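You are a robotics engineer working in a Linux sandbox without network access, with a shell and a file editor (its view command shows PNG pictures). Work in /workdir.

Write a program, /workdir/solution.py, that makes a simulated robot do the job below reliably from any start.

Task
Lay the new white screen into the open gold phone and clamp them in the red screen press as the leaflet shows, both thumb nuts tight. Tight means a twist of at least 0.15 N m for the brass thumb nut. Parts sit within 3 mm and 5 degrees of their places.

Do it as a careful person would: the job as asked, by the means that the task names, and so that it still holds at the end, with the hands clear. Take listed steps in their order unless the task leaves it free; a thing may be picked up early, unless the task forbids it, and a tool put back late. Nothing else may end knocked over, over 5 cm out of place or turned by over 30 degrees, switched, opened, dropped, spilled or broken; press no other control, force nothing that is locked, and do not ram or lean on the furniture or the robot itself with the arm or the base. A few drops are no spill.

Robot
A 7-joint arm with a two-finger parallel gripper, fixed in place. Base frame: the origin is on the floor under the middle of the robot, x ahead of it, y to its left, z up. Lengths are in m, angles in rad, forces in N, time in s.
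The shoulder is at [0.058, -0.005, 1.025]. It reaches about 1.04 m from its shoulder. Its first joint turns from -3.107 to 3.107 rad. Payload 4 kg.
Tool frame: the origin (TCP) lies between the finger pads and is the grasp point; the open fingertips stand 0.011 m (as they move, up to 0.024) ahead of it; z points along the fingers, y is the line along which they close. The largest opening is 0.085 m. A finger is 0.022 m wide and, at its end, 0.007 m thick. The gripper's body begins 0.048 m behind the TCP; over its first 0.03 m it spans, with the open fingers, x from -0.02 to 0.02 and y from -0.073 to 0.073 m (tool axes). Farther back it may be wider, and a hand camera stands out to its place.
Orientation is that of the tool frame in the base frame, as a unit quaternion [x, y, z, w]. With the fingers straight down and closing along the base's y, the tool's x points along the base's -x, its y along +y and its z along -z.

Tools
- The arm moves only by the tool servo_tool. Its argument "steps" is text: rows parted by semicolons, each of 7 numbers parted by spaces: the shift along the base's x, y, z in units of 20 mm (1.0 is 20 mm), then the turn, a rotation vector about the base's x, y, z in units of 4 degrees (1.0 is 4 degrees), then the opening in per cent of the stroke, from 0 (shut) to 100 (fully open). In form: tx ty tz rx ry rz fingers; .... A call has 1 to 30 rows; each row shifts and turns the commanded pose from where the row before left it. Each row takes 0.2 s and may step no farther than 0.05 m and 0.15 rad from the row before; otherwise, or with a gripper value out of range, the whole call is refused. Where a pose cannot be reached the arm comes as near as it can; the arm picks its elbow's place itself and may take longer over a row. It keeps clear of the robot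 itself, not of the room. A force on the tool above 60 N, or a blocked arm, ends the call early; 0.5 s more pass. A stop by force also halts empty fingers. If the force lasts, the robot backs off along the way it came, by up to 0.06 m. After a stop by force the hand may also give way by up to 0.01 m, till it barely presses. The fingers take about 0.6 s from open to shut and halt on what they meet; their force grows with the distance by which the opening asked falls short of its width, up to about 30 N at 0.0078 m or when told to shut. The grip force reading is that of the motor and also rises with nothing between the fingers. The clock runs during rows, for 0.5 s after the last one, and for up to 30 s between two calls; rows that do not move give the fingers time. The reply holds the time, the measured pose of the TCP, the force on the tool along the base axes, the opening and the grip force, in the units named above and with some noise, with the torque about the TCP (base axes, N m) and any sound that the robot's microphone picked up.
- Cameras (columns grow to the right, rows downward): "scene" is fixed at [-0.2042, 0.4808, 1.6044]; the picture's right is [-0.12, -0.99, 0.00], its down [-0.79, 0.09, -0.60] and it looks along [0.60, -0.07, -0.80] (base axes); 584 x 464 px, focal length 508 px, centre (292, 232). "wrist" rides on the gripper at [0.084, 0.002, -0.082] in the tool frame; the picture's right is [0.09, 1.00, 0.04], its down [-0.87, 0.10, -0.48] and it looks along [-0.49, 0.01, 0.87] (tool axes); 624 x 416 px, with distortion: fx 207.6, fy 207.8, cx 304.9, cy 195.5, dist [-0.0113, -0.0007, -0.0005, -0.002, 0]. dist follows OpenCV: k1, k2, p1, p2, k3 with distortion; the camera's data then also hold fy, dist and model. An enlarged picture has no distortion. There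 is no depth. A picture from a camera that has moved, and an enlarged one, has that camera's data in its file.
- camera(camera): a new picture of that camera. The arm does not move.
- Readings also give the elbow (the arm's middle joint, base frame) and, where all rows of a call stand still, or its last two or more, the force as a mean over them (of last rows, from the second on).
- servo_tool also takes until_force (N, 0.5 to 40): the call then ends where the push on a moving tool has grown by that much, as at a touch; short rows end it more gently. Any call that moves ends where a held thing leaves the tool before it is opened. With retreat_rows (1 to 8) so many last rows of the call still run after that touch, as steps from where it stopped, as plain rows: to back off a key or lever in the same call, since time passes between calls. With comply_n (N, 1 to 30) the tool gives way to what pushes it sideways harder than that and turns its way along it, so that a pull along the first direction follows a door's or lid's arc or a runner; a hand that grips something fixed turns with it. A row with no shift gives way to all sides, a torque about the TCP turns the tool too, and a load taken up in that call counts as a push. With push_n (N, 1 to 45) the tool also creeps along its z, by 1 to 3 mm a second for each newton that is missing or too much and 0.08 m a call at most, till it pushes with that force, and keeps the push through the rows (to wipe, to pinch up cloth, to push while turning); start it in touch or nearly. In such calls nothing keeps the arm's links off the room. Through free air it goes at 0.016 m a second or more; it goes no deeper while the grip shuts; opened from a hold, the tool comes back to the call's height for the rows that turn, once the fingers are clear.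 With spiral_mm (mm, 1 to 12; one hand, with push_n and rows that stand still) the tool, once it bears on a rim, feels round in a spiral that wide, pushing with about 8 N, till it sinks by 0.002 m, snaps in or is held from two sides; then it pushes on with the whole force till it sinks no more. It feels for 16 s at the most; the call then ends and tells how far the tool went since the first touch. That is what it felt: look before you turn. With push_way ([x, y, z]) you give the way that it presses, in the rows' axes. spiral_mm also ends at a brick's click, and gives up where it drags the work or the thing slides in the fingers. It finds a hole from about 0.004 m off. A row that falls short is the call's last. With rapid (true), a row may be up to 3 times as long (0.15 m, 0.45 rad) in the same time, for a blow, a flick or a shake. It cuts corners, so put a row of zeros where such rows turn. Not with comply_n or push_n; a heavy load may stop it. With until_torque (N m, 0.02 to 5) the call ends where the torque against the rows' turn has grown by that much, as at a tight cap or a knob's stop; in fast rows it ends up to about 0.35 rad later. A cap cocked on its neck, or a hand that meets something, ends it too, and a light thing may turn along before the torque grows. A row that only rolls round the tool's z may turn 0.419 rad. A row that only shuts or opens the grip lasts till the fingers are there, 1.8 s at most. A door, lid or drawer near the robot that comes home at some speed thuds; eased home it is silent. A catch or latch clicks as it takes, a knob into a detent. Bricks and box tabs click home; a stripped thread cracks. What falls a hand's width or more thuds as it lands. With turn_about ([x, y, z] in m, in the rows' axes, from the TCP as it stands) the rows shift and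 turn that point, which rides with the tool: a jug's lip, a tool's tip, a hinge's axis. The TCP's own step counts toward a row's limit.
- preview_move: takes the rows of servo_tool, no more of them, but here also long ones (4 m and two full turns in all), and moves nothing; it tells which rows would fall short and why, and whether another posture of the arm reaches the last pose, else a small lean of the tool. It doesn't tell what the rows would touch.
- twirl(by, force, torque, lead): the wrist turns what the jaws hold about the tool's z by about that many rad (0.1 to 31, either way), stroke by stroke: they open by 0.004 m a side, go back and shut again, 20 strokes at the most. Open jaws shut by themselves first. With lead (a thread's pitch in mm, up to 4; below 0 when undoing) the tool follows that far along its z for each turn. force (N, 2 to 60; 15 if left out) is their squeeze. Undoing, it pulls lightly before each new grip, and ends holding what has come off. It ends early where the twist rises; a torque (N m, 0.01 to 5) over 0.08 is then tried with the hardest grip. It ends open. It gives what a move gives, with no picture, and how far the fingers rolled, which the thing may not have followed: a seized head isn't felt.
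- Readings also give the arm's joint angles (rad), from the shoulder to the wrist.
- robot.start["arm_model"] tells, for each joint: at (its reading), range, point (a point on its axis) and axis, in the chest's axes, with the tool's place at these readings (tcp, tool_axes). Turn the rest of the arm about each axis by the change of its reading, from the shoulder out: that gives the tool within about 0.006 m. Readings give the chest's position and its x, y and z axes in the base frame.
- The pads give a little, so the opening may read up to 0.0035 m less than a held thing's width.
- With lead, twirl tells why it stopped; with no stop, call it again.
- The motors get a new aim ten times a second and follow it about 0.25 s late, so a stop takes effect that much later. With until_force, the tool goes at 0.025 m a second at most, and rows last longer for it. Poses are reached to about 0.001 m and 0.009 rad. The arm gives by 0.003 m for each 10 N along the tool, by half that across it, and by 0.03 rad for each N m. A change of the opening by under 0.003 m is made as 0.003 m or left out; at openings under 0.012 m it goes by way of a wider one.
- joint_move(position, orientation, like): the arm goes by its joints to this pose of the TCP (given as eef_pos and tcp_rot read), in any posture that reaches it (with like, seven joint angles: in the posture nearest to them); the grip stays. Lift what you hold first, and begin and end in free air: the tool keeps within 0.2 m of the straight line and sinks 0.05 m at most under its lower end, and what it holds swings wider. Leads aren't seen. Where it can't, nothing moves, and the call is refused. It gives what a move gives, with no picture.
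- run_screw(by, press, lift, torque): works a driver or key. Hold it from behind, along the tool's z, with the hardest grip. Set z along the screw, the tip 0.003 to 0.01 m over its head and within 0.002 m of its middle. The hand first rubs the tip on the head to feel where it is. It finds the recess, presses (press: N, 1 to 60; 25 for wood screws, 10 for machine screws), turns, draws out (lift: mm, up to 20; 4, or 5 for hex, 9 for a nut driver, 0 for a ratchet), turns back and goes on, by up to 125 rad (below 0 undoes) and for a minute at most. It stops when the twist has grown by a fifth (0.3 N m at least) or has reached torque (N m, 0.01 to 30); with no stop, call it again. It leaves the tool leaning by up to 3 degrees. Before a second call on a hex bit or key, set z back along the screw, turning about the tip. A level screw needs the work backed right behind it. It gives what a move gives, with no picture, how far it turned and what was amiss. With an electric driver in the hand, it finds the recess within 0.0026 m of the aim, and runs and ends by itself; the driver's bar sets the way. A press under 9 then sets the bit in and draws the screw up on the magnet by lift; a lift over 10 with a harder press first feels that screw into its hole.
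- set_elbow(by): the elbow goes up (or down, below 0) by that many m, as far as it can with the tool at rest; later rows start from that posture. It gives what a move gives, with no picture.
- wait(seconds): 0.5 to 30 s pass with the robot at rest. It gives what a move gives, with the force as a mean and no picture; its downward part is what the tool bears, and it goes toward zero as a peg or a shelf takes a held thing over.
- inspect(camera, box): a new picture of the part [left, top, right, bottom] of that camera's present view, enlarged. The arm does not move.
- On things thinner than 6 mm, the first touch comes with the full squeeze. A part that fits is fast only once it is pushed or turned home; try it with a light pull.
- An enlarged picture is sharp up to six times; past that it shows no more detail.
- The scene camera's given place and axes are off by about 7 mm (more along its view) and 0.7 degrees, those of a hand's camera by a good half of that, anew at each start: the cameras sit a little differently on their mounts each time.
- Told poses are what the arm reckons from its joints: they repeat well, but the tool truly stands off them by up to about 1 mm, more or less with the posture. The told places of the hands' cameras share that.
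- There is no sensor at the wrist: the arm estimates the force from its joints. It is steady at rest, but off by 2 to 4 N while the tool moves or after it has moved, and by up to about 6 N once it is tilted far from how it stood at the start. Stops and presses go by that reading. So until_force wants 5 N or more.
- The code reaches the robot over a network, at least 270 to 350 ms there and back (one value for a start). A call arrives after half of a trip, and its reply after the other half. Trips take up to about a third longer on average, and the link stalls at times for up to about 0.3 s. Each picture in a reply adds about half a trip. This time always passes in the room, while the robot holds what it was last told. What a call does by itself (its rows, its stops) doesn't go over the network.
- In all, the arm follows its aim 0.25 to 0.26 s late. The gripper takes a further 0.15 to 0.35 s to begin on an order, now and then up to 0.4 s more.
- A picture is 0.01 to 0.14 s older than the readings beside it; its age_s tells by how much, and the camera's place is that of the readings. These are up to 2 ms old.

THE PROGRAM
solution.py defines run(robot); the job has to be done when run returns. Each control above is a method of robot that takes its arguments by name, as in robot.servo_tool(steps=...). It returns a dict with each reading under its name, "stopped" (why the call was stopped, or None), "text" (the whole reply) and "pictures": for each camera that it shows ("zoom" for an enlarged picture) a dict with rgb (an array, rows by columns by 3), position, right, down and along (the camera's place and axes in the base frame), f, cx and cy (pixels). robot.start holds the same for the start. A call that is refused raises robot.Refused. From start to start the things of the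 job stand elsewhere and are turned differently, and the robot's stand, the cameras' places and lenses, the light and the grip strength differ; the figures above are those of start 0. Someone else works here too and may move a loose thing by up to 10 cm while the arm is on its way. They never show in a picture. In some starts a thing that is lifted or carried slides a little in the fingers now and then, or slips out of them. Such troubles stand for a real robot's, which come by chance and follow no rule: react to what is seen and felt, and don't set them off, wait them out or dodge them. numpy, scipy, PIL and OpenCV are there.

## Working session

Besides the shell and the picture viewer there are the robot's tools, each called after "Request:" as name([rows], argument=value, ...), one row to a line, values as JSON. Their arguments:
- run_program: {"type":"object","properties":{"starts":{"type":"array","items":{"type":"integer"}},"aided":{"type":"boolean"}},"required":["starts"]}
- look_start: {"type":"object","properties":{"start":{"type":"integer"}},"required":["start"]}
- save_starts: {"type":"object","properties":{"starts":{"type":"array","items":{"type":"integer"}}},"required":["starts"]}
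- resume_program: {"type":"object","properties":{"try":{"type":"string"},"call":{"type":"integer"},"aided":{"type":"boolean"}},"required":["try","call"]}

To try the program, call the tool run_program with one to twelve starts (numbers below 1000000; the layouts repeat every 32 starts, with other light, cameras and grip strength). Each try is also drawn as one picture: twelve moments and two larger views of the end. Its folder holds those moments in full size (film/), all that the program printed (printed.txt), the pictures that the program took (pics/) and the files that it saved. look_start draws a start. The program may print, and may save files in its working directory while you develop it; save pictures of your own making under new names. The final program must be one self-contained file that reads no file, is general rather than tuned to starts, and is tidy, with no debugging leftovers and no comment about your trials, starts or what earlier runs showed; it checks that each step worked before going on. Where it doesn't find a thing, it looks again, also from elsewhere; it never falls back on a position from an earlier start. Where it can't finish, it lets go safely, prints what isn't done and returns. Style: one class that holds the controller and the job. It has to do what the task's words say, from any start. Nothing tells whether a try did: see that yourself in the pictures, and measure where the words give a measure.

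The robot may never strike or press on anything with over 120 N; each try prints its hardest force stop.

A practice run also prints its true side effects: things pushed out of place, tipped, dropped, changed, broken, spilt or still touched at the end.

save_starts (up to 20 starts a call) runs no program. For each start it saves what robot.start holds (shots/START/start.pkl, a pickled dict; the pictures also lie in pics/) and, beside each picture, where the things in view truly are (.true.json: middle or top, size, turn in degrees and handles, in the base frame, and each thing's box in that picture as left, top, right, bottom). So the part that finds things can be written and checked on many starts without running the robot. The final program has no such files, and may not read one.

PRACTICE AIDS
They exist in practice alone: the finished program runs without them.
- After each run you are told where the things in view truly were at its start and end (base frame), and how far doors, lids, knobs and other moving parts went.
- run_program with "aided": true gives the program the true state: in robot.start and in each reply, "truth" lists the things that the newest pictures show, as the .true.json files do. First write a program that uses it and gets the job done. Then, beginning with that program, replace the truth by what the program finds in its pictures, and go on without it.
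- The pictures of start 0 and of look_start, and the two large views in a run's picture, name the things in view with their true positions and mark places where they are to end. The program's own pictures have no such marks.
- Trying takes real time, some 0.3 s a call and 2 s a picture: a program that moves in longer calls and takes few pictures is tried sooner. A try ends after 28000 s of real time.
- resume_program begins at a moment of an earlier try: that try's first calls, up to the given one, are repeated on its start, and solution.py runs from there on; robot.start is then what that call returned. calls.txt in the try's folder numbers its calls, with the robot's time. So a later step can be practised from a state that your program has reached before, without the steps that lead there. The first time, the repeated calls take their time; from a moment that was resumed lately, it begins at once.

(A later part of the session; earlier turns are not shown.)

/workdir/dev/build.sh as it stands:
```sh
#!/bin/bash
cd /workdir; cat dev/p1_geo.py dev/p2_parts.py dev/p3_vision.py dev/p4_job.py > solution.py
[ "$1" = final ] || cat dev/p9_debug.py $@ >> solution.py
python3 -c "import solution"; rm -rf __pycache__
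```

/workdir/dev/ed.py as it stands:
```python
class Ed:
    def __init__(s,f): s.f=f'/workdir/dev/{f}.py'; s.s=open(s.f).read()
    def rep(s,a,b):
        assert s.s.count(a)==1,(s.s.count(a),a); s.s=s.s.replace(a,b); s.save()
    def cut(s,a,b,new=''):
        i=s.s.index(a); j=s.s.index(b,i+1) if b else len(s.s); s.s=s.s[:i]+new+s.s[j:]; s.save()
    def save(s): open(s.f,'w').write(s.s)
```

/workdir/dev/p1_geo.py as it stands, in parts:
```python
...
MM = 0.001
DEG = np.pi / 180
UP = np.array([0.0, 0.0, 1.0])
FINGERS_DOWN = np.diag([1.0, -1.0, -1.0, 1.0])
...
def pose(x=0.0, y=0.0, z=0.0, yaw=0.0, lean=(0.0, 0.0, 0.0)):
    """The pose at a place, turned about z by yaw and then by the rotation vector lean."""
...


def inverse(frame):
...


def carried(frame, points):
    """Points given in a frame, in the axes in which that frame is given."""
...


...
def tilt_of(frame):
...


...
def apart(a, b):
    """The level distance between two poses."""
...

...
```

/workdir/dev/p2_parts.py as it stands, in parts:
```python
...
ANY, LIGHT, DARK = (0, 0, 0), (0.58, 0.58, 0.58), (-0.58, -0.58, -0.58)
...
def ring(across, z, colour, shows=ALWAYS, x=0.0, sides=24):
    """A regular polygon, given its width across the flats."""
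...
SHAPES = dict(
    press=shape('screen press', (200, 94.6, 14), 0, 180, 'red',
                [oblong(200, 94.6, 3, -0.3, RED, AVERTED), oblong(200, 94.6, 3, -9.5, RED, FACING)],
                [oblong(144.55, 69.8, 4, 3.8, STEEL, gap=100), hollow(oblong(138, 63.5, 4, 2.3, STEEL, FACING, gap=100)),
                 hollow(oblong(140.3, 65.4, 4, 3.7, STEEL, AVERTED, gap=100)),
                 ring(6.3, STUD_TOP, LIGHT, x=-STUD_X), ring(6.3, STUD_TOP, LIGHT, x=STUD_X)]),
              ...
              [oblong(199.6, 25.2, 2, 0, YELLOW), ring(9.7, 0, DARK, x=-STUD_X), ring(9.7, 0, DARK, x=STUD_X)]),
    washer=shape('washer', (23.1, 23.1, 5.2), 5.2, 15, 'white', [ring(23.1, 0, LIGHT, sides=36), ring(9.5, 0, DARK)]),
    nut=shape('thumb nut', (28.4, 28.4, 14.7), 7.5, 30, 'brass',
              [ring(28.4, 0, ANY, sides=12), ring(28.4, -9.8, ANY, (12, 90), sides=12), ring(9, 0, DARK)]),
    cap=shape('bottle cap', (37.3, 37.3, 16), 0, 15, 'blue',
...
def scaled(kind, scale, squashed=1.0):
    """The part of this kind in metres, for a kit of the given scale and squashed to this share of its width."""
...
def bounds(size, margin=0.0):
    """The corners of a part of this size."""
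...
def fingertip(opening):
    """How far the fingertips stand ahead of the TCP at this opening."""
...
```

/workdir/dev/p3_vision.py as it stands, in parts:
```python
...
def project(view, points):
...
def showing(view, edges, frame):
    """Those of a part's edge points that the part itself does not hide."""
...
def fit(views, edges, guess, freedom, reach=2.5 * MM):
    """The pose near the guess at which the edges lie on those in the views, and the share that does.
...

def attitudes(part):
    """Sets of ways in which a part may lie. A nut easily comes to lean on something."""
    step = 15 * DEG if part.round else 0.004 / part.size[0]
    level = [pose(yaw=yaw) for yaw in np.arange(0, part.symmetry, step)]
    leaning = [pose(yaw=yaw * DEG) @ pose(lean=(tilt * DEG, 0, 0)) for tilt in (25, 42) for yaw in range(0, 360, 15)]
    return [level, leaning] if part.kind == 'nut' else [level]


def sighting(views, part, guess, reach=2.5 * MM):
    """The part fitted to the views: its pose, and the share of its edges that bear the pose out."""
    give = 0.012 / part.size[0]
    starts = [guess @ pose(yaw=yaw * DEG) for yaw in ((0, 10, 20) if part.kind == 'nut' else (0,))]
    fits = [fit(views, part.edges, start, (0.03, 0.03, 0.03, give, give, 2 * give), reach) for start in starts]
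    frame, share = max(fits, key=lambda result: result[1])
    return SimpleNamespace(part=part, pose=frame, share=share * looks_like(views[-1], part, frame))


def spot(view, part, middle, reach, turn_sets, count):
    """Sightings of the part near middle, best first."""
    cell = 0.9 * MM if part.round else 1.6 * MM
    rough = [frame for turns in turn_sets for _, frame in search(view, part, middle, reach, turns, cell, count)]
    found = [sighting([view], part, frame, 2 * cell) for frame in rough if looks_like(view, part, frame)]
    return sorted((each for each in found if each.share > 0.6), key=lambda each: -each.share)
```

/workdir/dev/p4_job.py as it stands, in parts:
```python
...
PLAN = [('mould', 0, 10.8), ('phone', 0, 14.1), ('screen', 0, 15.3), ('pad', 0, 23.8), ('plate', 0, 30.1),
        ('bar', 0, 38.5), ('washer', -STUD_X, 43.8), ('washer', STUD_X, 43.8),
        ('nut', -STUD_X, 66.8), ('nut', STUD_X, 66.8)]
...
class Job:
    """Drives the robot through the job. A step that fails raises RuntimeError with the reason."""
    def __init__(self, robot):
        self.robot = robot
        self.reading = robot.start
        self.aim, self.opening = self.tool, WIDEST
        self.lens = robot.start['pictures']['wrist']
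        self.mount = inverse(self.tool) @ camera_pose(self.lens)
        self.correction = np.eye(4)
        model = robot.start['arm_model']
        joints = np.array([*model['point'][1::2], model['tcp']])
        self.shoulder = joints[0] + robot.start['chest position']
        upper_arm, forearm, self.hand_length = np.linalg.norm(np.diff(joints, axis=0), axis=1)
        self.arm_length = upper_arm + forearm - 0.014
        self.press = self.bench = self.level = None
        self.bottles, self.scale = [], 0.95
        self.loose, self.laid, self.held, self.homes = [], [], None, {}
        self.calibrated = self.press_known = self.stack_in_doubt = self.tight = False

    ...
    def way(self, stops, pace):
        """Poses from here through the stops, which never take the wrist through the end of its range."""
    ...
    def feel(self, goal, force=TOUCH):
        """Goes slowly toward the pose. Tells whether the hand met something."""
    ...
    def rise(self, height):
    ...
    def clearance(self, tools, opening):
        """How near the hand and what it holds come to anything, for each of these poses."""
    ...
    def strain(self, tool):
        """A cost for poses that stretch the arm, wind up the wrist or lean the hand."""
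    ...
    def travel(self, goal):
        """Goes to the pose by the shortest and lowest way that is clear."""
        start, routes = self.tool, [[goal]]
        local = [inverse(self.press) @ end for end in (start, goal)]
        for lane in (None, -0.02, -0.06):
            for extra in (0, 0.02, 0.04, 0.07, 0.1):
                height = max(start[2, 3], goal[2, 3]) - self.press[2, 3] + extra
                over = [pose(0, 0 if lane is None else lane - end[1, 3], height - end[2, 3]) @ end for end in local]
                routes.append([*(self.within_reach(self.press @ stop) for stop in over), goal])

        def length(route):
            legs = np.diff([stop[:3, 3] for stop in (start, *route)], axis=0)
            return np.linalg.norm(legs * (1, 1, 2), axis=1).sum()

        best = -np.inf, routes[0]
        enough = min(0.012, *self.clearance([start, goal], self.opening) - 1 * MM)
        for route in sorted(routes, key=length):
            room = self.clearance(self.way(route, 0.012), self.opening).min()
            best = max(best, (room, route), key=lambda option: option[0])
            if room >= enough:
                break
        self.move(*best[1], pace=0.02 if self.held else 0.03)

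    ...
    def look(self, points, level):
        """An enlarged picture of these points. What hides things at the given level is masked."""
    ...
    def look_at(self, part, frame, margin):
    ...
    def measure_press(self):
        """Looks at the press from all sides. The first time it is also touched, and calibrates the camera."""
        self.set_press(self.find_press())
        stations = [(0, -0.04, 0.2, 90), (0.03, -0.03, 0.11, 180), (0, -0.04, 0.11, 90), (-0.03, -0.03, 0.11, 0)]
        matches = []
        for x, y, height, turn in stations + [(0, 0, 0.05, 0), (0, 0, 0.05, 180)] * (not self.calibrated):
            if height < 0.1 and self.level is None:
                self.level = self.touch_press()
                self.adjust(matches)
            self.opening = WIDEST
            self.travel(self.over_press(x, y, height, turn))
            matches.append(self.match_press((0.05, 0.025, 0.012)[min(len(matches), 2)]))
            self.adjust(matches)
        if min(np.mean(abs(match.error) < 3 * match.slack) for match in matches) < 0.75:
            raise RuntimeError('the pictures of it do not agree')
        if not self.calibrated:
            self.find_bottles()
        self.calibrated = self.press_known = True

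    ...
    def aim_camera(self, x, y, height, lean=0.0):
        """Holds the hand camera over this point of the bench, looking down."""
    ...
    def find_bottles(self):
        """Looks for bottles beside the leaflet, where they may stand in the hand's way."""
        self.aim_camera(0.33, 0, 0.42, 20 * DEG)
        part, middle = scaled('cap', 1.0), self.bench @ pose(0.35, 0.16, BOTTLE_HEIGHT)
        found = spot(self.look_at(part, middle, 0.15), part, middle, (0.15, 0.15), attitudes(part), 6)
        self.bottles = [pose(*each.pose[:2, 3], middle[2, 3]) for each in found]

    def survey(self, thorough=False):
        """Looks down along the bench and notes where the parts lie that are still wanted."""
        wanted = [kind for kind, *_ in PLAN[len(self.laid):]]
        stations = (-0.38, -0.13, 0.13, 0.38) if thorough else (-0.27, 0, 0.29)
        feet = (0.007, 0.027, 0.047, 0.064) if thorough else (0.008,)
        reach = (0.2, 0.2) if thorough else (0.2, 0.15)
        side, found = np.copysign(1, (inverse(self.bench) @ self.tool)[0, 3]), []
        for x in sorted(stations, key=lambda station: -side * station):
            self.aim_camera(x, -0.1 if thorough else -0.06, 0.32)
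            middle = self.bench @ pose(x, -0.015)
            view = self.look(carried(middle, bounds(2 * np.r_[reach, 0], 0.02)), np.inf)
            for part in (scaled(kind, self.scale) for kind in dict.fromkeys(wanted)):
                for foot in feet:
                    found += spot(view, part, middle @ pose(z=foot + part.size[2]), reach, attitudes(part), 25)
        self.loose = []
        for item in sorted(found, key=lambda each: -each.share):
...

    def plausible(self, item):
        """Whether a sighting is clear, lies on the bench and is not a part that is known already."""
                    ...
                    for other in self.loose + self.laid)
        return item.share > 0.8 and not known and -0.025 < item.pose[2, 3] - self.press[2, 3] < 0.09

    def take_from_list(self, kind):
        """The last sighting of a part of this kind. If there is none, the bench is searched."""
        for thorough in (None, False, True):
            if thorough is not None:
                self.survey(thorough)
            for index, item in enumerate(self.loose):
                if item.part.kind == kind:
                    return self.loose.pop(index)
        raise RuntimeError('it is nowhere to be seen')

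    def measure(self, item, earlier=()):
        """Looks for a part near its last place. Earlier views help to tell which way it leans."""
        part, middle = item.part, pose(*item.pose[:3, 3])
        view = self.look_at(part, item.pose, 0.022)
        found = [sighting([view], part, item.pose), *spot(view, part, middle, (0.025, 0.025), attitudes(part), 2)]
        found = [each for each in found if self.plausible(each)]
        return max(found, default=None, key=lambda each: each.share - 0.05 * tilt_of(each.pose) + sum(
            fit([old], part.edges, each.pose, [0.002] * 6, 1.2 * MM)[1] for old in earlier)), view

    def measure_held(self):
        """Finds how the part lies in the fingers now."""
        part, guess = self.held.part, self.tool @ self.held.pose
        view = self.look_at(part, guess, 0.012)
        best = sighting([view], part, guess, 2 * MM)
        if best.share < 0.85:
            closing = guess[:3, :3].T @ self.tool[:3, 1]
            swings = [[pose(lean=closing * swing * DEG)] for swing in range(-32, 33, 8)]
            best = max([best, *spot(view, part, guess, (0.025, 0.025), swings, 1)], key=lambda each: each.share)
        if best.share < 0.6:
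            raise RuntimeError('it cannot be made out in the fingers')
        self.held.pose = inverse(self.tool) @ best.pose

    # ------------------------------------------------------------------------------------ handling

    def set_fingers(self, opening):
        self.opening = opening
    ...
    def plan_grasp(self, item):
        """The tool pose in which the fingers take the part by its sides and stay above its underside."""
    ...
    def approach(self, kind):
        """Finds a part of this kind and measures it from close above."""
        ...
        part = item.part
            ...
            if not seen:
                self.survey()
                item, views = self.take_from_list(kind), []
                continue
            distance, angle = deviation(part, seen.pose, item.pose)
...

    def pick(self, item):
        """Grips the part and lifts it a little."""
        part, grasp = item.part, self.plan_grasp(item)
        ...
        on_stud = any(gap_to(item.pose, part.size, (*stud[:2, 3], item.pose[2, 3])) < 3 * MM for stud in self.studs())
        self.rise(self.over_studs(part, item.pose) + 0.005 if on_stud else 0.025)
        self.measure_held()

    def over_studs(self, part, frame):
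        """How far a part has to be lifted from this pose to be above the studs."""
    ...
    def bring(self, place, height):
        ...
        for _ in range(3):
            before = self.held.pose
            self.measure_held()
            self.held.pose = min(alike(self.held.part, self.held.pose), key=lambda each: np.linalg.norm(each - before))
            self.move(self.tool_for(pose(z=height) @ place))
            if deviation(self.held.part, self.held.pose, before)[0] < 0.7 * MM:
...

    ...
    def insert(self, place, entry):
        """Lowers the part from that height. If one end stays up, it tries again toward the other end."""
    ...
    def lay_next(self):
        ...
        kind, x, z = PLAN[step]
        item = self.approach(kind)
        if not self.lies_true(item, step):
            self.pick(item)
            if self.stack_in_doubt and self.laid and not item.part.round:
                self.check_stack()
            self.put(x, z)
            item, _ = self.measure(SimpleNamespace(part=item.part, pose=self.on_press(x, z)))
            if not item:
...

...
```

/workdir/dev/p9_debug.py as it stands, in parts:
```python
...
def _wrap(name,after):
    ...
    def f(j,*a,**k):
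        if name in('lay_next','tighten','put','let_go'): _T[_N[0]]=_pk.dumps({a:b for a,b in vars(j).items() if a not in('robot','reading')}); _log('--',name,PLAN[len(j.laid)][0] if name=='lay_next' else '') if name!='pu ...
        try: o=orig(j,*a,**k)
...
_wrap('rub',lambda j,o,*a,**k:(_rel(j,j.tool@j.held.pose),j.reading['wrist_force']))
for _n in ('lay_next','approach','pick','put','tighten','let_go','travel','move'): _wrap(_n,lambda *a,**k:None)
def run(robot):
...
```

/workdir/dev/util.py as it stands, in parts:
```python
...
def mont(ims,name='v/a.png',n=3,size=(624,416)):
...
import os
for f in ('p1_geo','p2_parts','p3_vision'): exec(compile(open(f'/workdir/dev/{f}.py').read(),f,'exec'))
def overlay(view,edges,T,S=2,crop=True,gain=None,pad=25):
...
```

```bash
cd /workdir && cat > dev/show.py <<'E'
import sys; sys.path.insert(0,'/workdir/dev')
from util import *
ims=[]
for a in sys.argv[1:]:
    if 'start' in a: V=pickle.load(open(glob.glob(f'runs/{a}/views.pkl')[-1],'rb')); continue
    for d in V:
        if str(d['n'])!=a: continue
        v=SimpleNamespace(**d); v.rgb=v.rgb.astype(np.float32); im=overlay(v,None,None)
        for kind,F in d['fits'] if 'raw' not in sys.argv else []:
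            uv=(project(v,carried(F,showing(v,scaled(kind,v.scale).edges,F)[:,:3]))+.5)*2-.5
            for p in uv: cv2.circle(im,tuple(int(x) for x in np.clip(p*16,-1e6,1e6)),28,(255,0,255),-1,cv2.LINE_AA,4)
        cv2.putText(im,str(d['n']),(10,40),0,1.3,(255,255,0),3); ims.append(im)
mont(ims,n=min(len(ims),2 if len(ims) in(2,4) else 3),size=(936,621) if len(ims)==1 else (624,414) if len(ims) in(2,4) else (500,332))
E
python3 dev/show.py 026_start4 109 111 026_start9 189 194 026_start13 186 191
```

```text
(no output)
```

View /workdir/v/a.png

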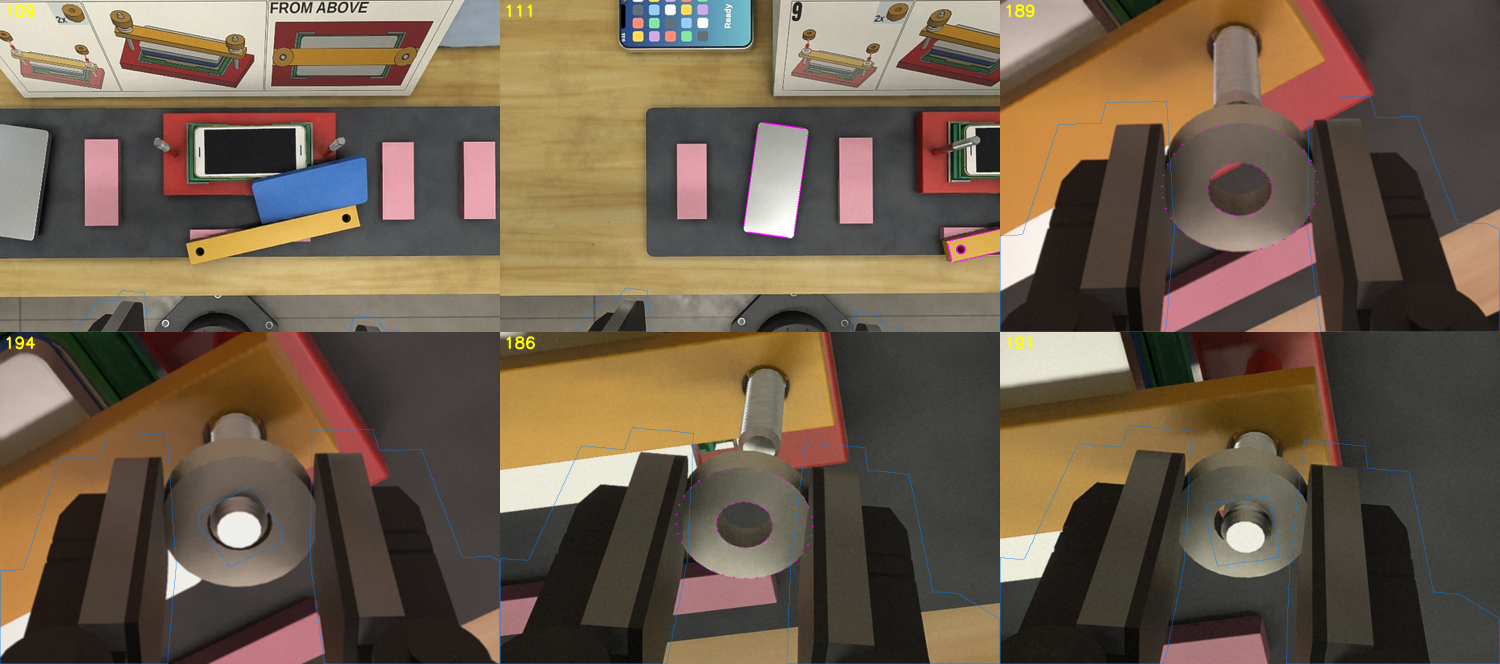

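```bash
cd /workdir && cat > /tmp/e.py <<'E'
import sys; sys.path.insert(0,'/workdir/dev')
from ed import Ed
e=Ed('p2_parts')
e.rep("""'white', [ring(23.1, 0, LIGHT, sides=36), ring(9.5, 0, DARK)]),""","""'white',
                 [ring(23.1, 0, ANY, (-90, 12), sides=36), ring(23.1, -5.2, ANY, (12, 90), sides=36),
                  ring(9.5, 0, ANY)], [ring(23.1, 0, ANY, (12, 90))]),""")
e=Ed('p3_vision')
e.cut("def attitudes(","def sighting(",'''def attitudes(part, askew=False):
    """Sets of ways in which a part may lie: as it was laid out, or askew as after a fall."""
    step = 15 * DEG if part.round else (0.008 if askew else 0.004) / part.size[0]
    level = [pose(yaw=yaw) for yaw in np.arange(0, part.symmetry, step)]
    if part.round:
        tilts = (25, 42, 60) if askew else (25, 42) if part.kind == 'nut' else ()
        return [level] + [[pose(yaw=yaw * DEG) @ pose(lean=(tilt * DEG, 0, 0)) for yaw in range(0, 360, 15)]
                          for tilt in tilts]
    leans = [(roll * DEG, pitch * DEG, 0) for roll in range(-48, 49, 16) for pitch in range(-28, 29, 14)]
    return [[turn @ pose(lean=lean) for turn in level] for lean in leans] if askew else [level]


''')
e.rep("""def spot(view, part, middle, reach, turn_sets, count):
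    \"\"\"Sightings of the part near middle, best first.\"\"\"
    cell = 0.9 * MM if part.round else 1.6 * MM
""","""def spot(view, part, middle, reach, turn_sets, count):
    \"\"\"Sightings of the part near middle, best first.\"\"\"
    cell = (0.9 if part.round else 1.6 if len(turn_sets) < 10 else 2.5) * MM
""")
e=Ed('p4_job')
e.cut("    def survey(self","    def plausible(",'''    def survey(self, lost=None):
        """Looks down along the bench and notes where the wanted parts lie. A lost kind is also sought askew."""
        wanted = [kind for kind, *_ in PLAN[len(self.laid):]]
        stations, reach = ((-0.36, -0.12, 0.12, 0.36), (0.17, 0.2)) if lost else ((-0.27, 0, 0.29), (0.2, 0.15))
        side, found = np.copysign(1, (inverse(self.bench) @ self.tool)[0, 3]), []
        for x in sorted(stations, key=lambda station: -side * station):
            self.aim_camera(x, -0.06, 0.32)
            middle = self.bench @ pose(x, 0.02 if lost else -0.015)
            view = self.look(carried(middle, bounds(2 * np.r_[reach, 0], 0.04 if lost else 0.02)), np.inf)
            for part in (scaled(kind, self.scale) for kind in dict.fromkeys(wanted)):
                found += spot(view, part, middle @ pose(z=0.008 + part.size[2]), reach, attitudes(part), 20)
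                for foot in (0.008, 0.03, 0.052) if part.kind == lost else ():
                    found += spot(view, part, middle @ pose(z=foot + part.size[2]), reach, attitudes(part, True), 6)

        def credit(item):
            return item.share - 0.2 * sum(apart(item.pose, place) < 0.02 for place in self.not_there[item.part.kind])

        self.loose = []
        for item in sorted(found, key=credit, reverse=True):
            missing = wanted.count(item.part.kind) - sum(other.part.kind == item.part.kind for other in self.loose)
            if missing and self.plausible(item):
                self.loose.append(item)

''')
e.rep("return item.share > 0.8 and not known","return item.share > 0.7 and not known")
e.rep("self.loose, self.laid, self.held, self.homes = [], [], None, {}","self.loose, self.laid, self.held = [], [], None\n        self.homes, self.not_there = {}, {kind: [] for kind in SHAPES}")
e.cut("    def take_from_list(self","    # ----",'''    def take_from_list(self, kind):
        """The last sighting of a part of this kind. If there is no clear one, the bench is searched."""
        for lost, least in ((None, 0.7), (kind, 0.85), (None, 0.7)):
            for index, item in enumerate(self.loose):
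                if item.part.kind == kind and item.share > least:
                    return self.loose.pop(index)
            self.survey(lost)
        raise RuntimeError('it is nowhere to be seen')

    def measure(self, item, earlier=()):
        """Looks for a part near its last place. Earlier views help to tell which way it leans."""
        part, middle, reach = item.part, pose(*item.pose[:3, 3]), (0.025, 0.025)
        view = self.look_at(part, item.pose, 0.022)
        found = [sighting([view], part, item.pose), *spot(view, part, middle, reach, attitudes(part), 2)]
        if max(each.share for each in found) < 0.88:
            for height in (-0.016, -0.008, 0, 0.008, 0.016):
                found += spot(view, part, middle @ pose(z=height), reach, attitudes(part, True), 1)
        found = [each for each in found if self.plausible(each)]
        return max(found, default=None, key=lambda each: each.share - 0.05 * tilt_of(each.pose) + sum(
            fit([old], part.edges, each.pose, [0.002] * 6, 1.2 * MM)[1] for old in earlier)), view

    def measure_held(self):
        """Finds how the part lies in the fingers now. Tells whether it could be made out."""
        part, guess = self.held.part, self.tool @ self.held.pose
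        view = self.look_at(part, guess, 0.012)
        best = sighting([view], part, guess, 2 * MM)
        if best.share < 0.85:
            closing = guess[:3, :3].T @ self.tool[:3, 1]
            swings = [[pose(lean=closing * swing * DEG)] for swing in range(-32, 33, 8)]
            best = max([best, *spot(view, part, guess, (0.025, 0.025), swings, 1)], key=lambda each: each.share)
        if best.share > 0.6:
            self.held.pose = inverse(self.tool) @ best.pose
        return best.share > 0.6

''')
e.rep("""                self.survey()
                item, views = self.take_from_list(kind), []
""","""                self.not_there[kind].append(item.pose)
                self.loose = [other for other in self.loose if other.part.kind != kind]
                item, views = self.take_from_list(kind), []
""")
e.rep("""            before = self.held.pose
            self.measure_held()
""","""            before = self.held.pose
            if not self.measure_held():
                raise RuntimeError('it cannot be made out in the fingers')
""")
e.rep("""    def pick(self, item):
""",'''    def push_flat(self, item):
        """Pushes a leaning part by its upper side off what it leans on."""
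        part, normal = item.part, item.pose[:3, 2]
        uphill = UP - normal * normal[2] if part.round else item.pose[:3, 1] * item.pose[2, 1]
        uphill = uphill / np.linalg.norm(uphill)
        self.opening = 0.012
        behind = pose(*item.pose[:3, 3] + uphill * part.size[1] / 2, np.arctan2(*uphill[1::-1])) @ pose(0.022)
        tools = [behind @ pose(z=fingertip(self.opening), yaw=turn * DEG) @ FINGERS_DOWN for turn in range(0, 360, 90)]
        room = self.clearance(tools, self.opening)
        tool = tools[np.argmin([self.strain(each) for each in tools] + np.maximum(0, 3 * MM - room) / MM)]
        self.travel(pose(z=0.015) @ tool)
        if self.feel(pose(z=-0.012) @ tool):
            self.rise(1.5 * MM)
        self.feel(pose(*-0.035 * behind[:3, 0]) @ self.aim)
        self.rise(0.03)
        item.pose = pose(*-0.022 * behind[:2, 0], -0.005) @ item.pose
        self.loose.insert(0, item)

    def pick(self, item):
''')
e.rep("""        item = self.approach(kind)
        if not self.lies_true""","""        item = self.approach(kind)
        for _ in range(4):
            if kind == 'nut' or abs(self.plan_grasp(item)[2, 1]) < np.sin(16 * DEG):
                break
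            self.push_flat(item)
            item = self.approach(kind)
        if not self.lies_true""")
e.rep("for lane in (None, -0.02, -0.06):","for lane in (None, -0.02, -0.05, -0.08):")
e.rep("legs * (1, 1, 2)","legs * (1, 1, 4)")
e.rep("""        self.rise(self.over_studs(part, item.pose) + 0.005 if on_stud else 0.025)
""","""        self.rise(self.over_studs(part, item.pose) + 0.005 if on_stud else 0.02)
""")
e=Ed('p9_debug')
e.rep("('lay_next','approach','pick',","('lay_next','approach','push_flat','pick',")
e.rep("if name in('lay_next','tighten','put','let_go'):","if name in('lay_next','tighten','put','let_go','push_flat'):")
E
python3 /tmp/e.py && grep -v '^      \.' runs/026_start17/dbg.txt | grep -E 'adjust|measure_press|check_press|measure (screen|phone|mould|nut)' | cut -c1-120 | awk '!/check_press/ || n++<12' | awk '{$1=$1};1' | paste -sd' ' | fold -w 4000
```

```text
[18] adjust [0.92, 0.99, 1.0, 1.0, 0.99, 0.99] [20] measure_press [array([409.1, 168.9]), array([409.1, 168.9]), array([408.9, 168.9]), array([409.1, 168.9])] [ 2.5 -0 [28] measure mould [-150.9 -29.2 3.1 -0.1 -0.1 90. ] q0.97 [30] measure mould [-151. -29.5 2.7 0.2 -0.1 90. ] q0.97 [40] check_press [ 0.1 0.1 -0. ] d0.2 [1.0, 0.82] [46] measure mould [ 0.5 0.3 11.1 0.1 -0.8 -179.9] q0.98 [48] measure phone [239.5 -42.2 0.2 0.2 -0. 87. ] q1.00 [50] measure phone [239.4 -42.1 -0. 0.1 -0.1 87. ] q0.99 [60] check_press [-0.2 0.2 0. ] d0.3 [1.0, 1.0] [66] measure phone [-0.4 0.8 13.6 0. -0. 0.1] q0.99 [68] measure screen [-320. -32.4 -4.1 0.1 0. 62.3] q0.97 [70] measure screen [-320.1 -32.2 -4.3 0.1 -0.1 62.4] q0.97 [80] check_press [-0.2 0.3 -0. ] d0.3 [1.0, 1.0] [86] measure screen [ 0.1 0.4 14.4 0.1 0.2 0.1] q1.00 [100] check_press [-0.2 0.2 0. ] d0.2 [1.0, 1.0] [122] check_press [-0. 0.2 0.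 ] d0.2 [1.0, 0.43] [142] check_press [-0.1 0.1 0. ] d0.1 [0.41, 1.0] [163] check_press [-0.3 0.4 -0. ] d0.5 [1.0, 1.0] [184] check_press [0.2 0.7 0. ] d0.7 [0.99, 0.97] [193] measure nut [416.9 84.9 -5. 0.4 0.2 19.3] q1.00 [195] measure nut [416.6 85.1 -5.3 0.3 0.1 19.3] q1.00 [208] check_press [-0. 0.5 0. ] d0.5 [0.53, 0.77] [215] measure nut [-83.6 0. 65.6 -0.1 0.2 61.2] q0.99 [231] measure nut [336.5 -77.2 1.7 -0.5 0.2 46.4] q1.00 [233] measure nut [336.3 -78.1 0.8 -0.7 0.2 46.4] q1.00 [243] check_press [0.2 0.6 0. ] d0.7 [1.0, 1.0] [250] measure nut [83.4 0.2 65.7 -0.8 0.1 0. ] q0.93 [252] check_press [0.3 0.2 0. ] d0.4 [0.56, 1.0] [259] check_press [-0.6 -0.1 0. ] d0.7 [1.0, 1.0]
```

```bash
cd /workdir && cat > /tmp/e.py <<'E'
import sys; sys.path.insert(0,'/workdir/dev')
from ed import Ed
e=Ed('p4_job')
e.rep("""        for lost, least in ((None, 0.7), (kind, 0.85), (None, 0.7)):
            for index, item in enumerate(self.loose):
                if item.part.kind == kind and item.share > least:
                    return self.loose.pop(index)
            self.survey(lost)
""","""        for lost, least in ((None, 0), (kind, 0.85)):
            if not any(item.part.kind == kind and item.share > least for item in self.loose):
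                self.survey(lost)
        for index, item in enumerate(self.loose):
            if item.part.kind == kind:
                return self.loose.pop(index)
""")
e.rep("for each in found]\n\n    def survey","for each in found[:1]]\n\n    def survey")
e.rep('"""Looks for bottles beside the leaflet, where they may stand in the hand\'s way."""','"""Looks for a bottle beside the leaflet, where it may stand in the hand\'s way."""')
e.s=e.s.replace('find_bottles','find_bottle'); e.save()
E
python3 /tmp/e.py; cat > dev/x2.py <<'E'
def _nt(j): j.tight=True
Job.tighten=_nt
E
dev/build.sh dev/x2.py
```

```text
(no output)
```

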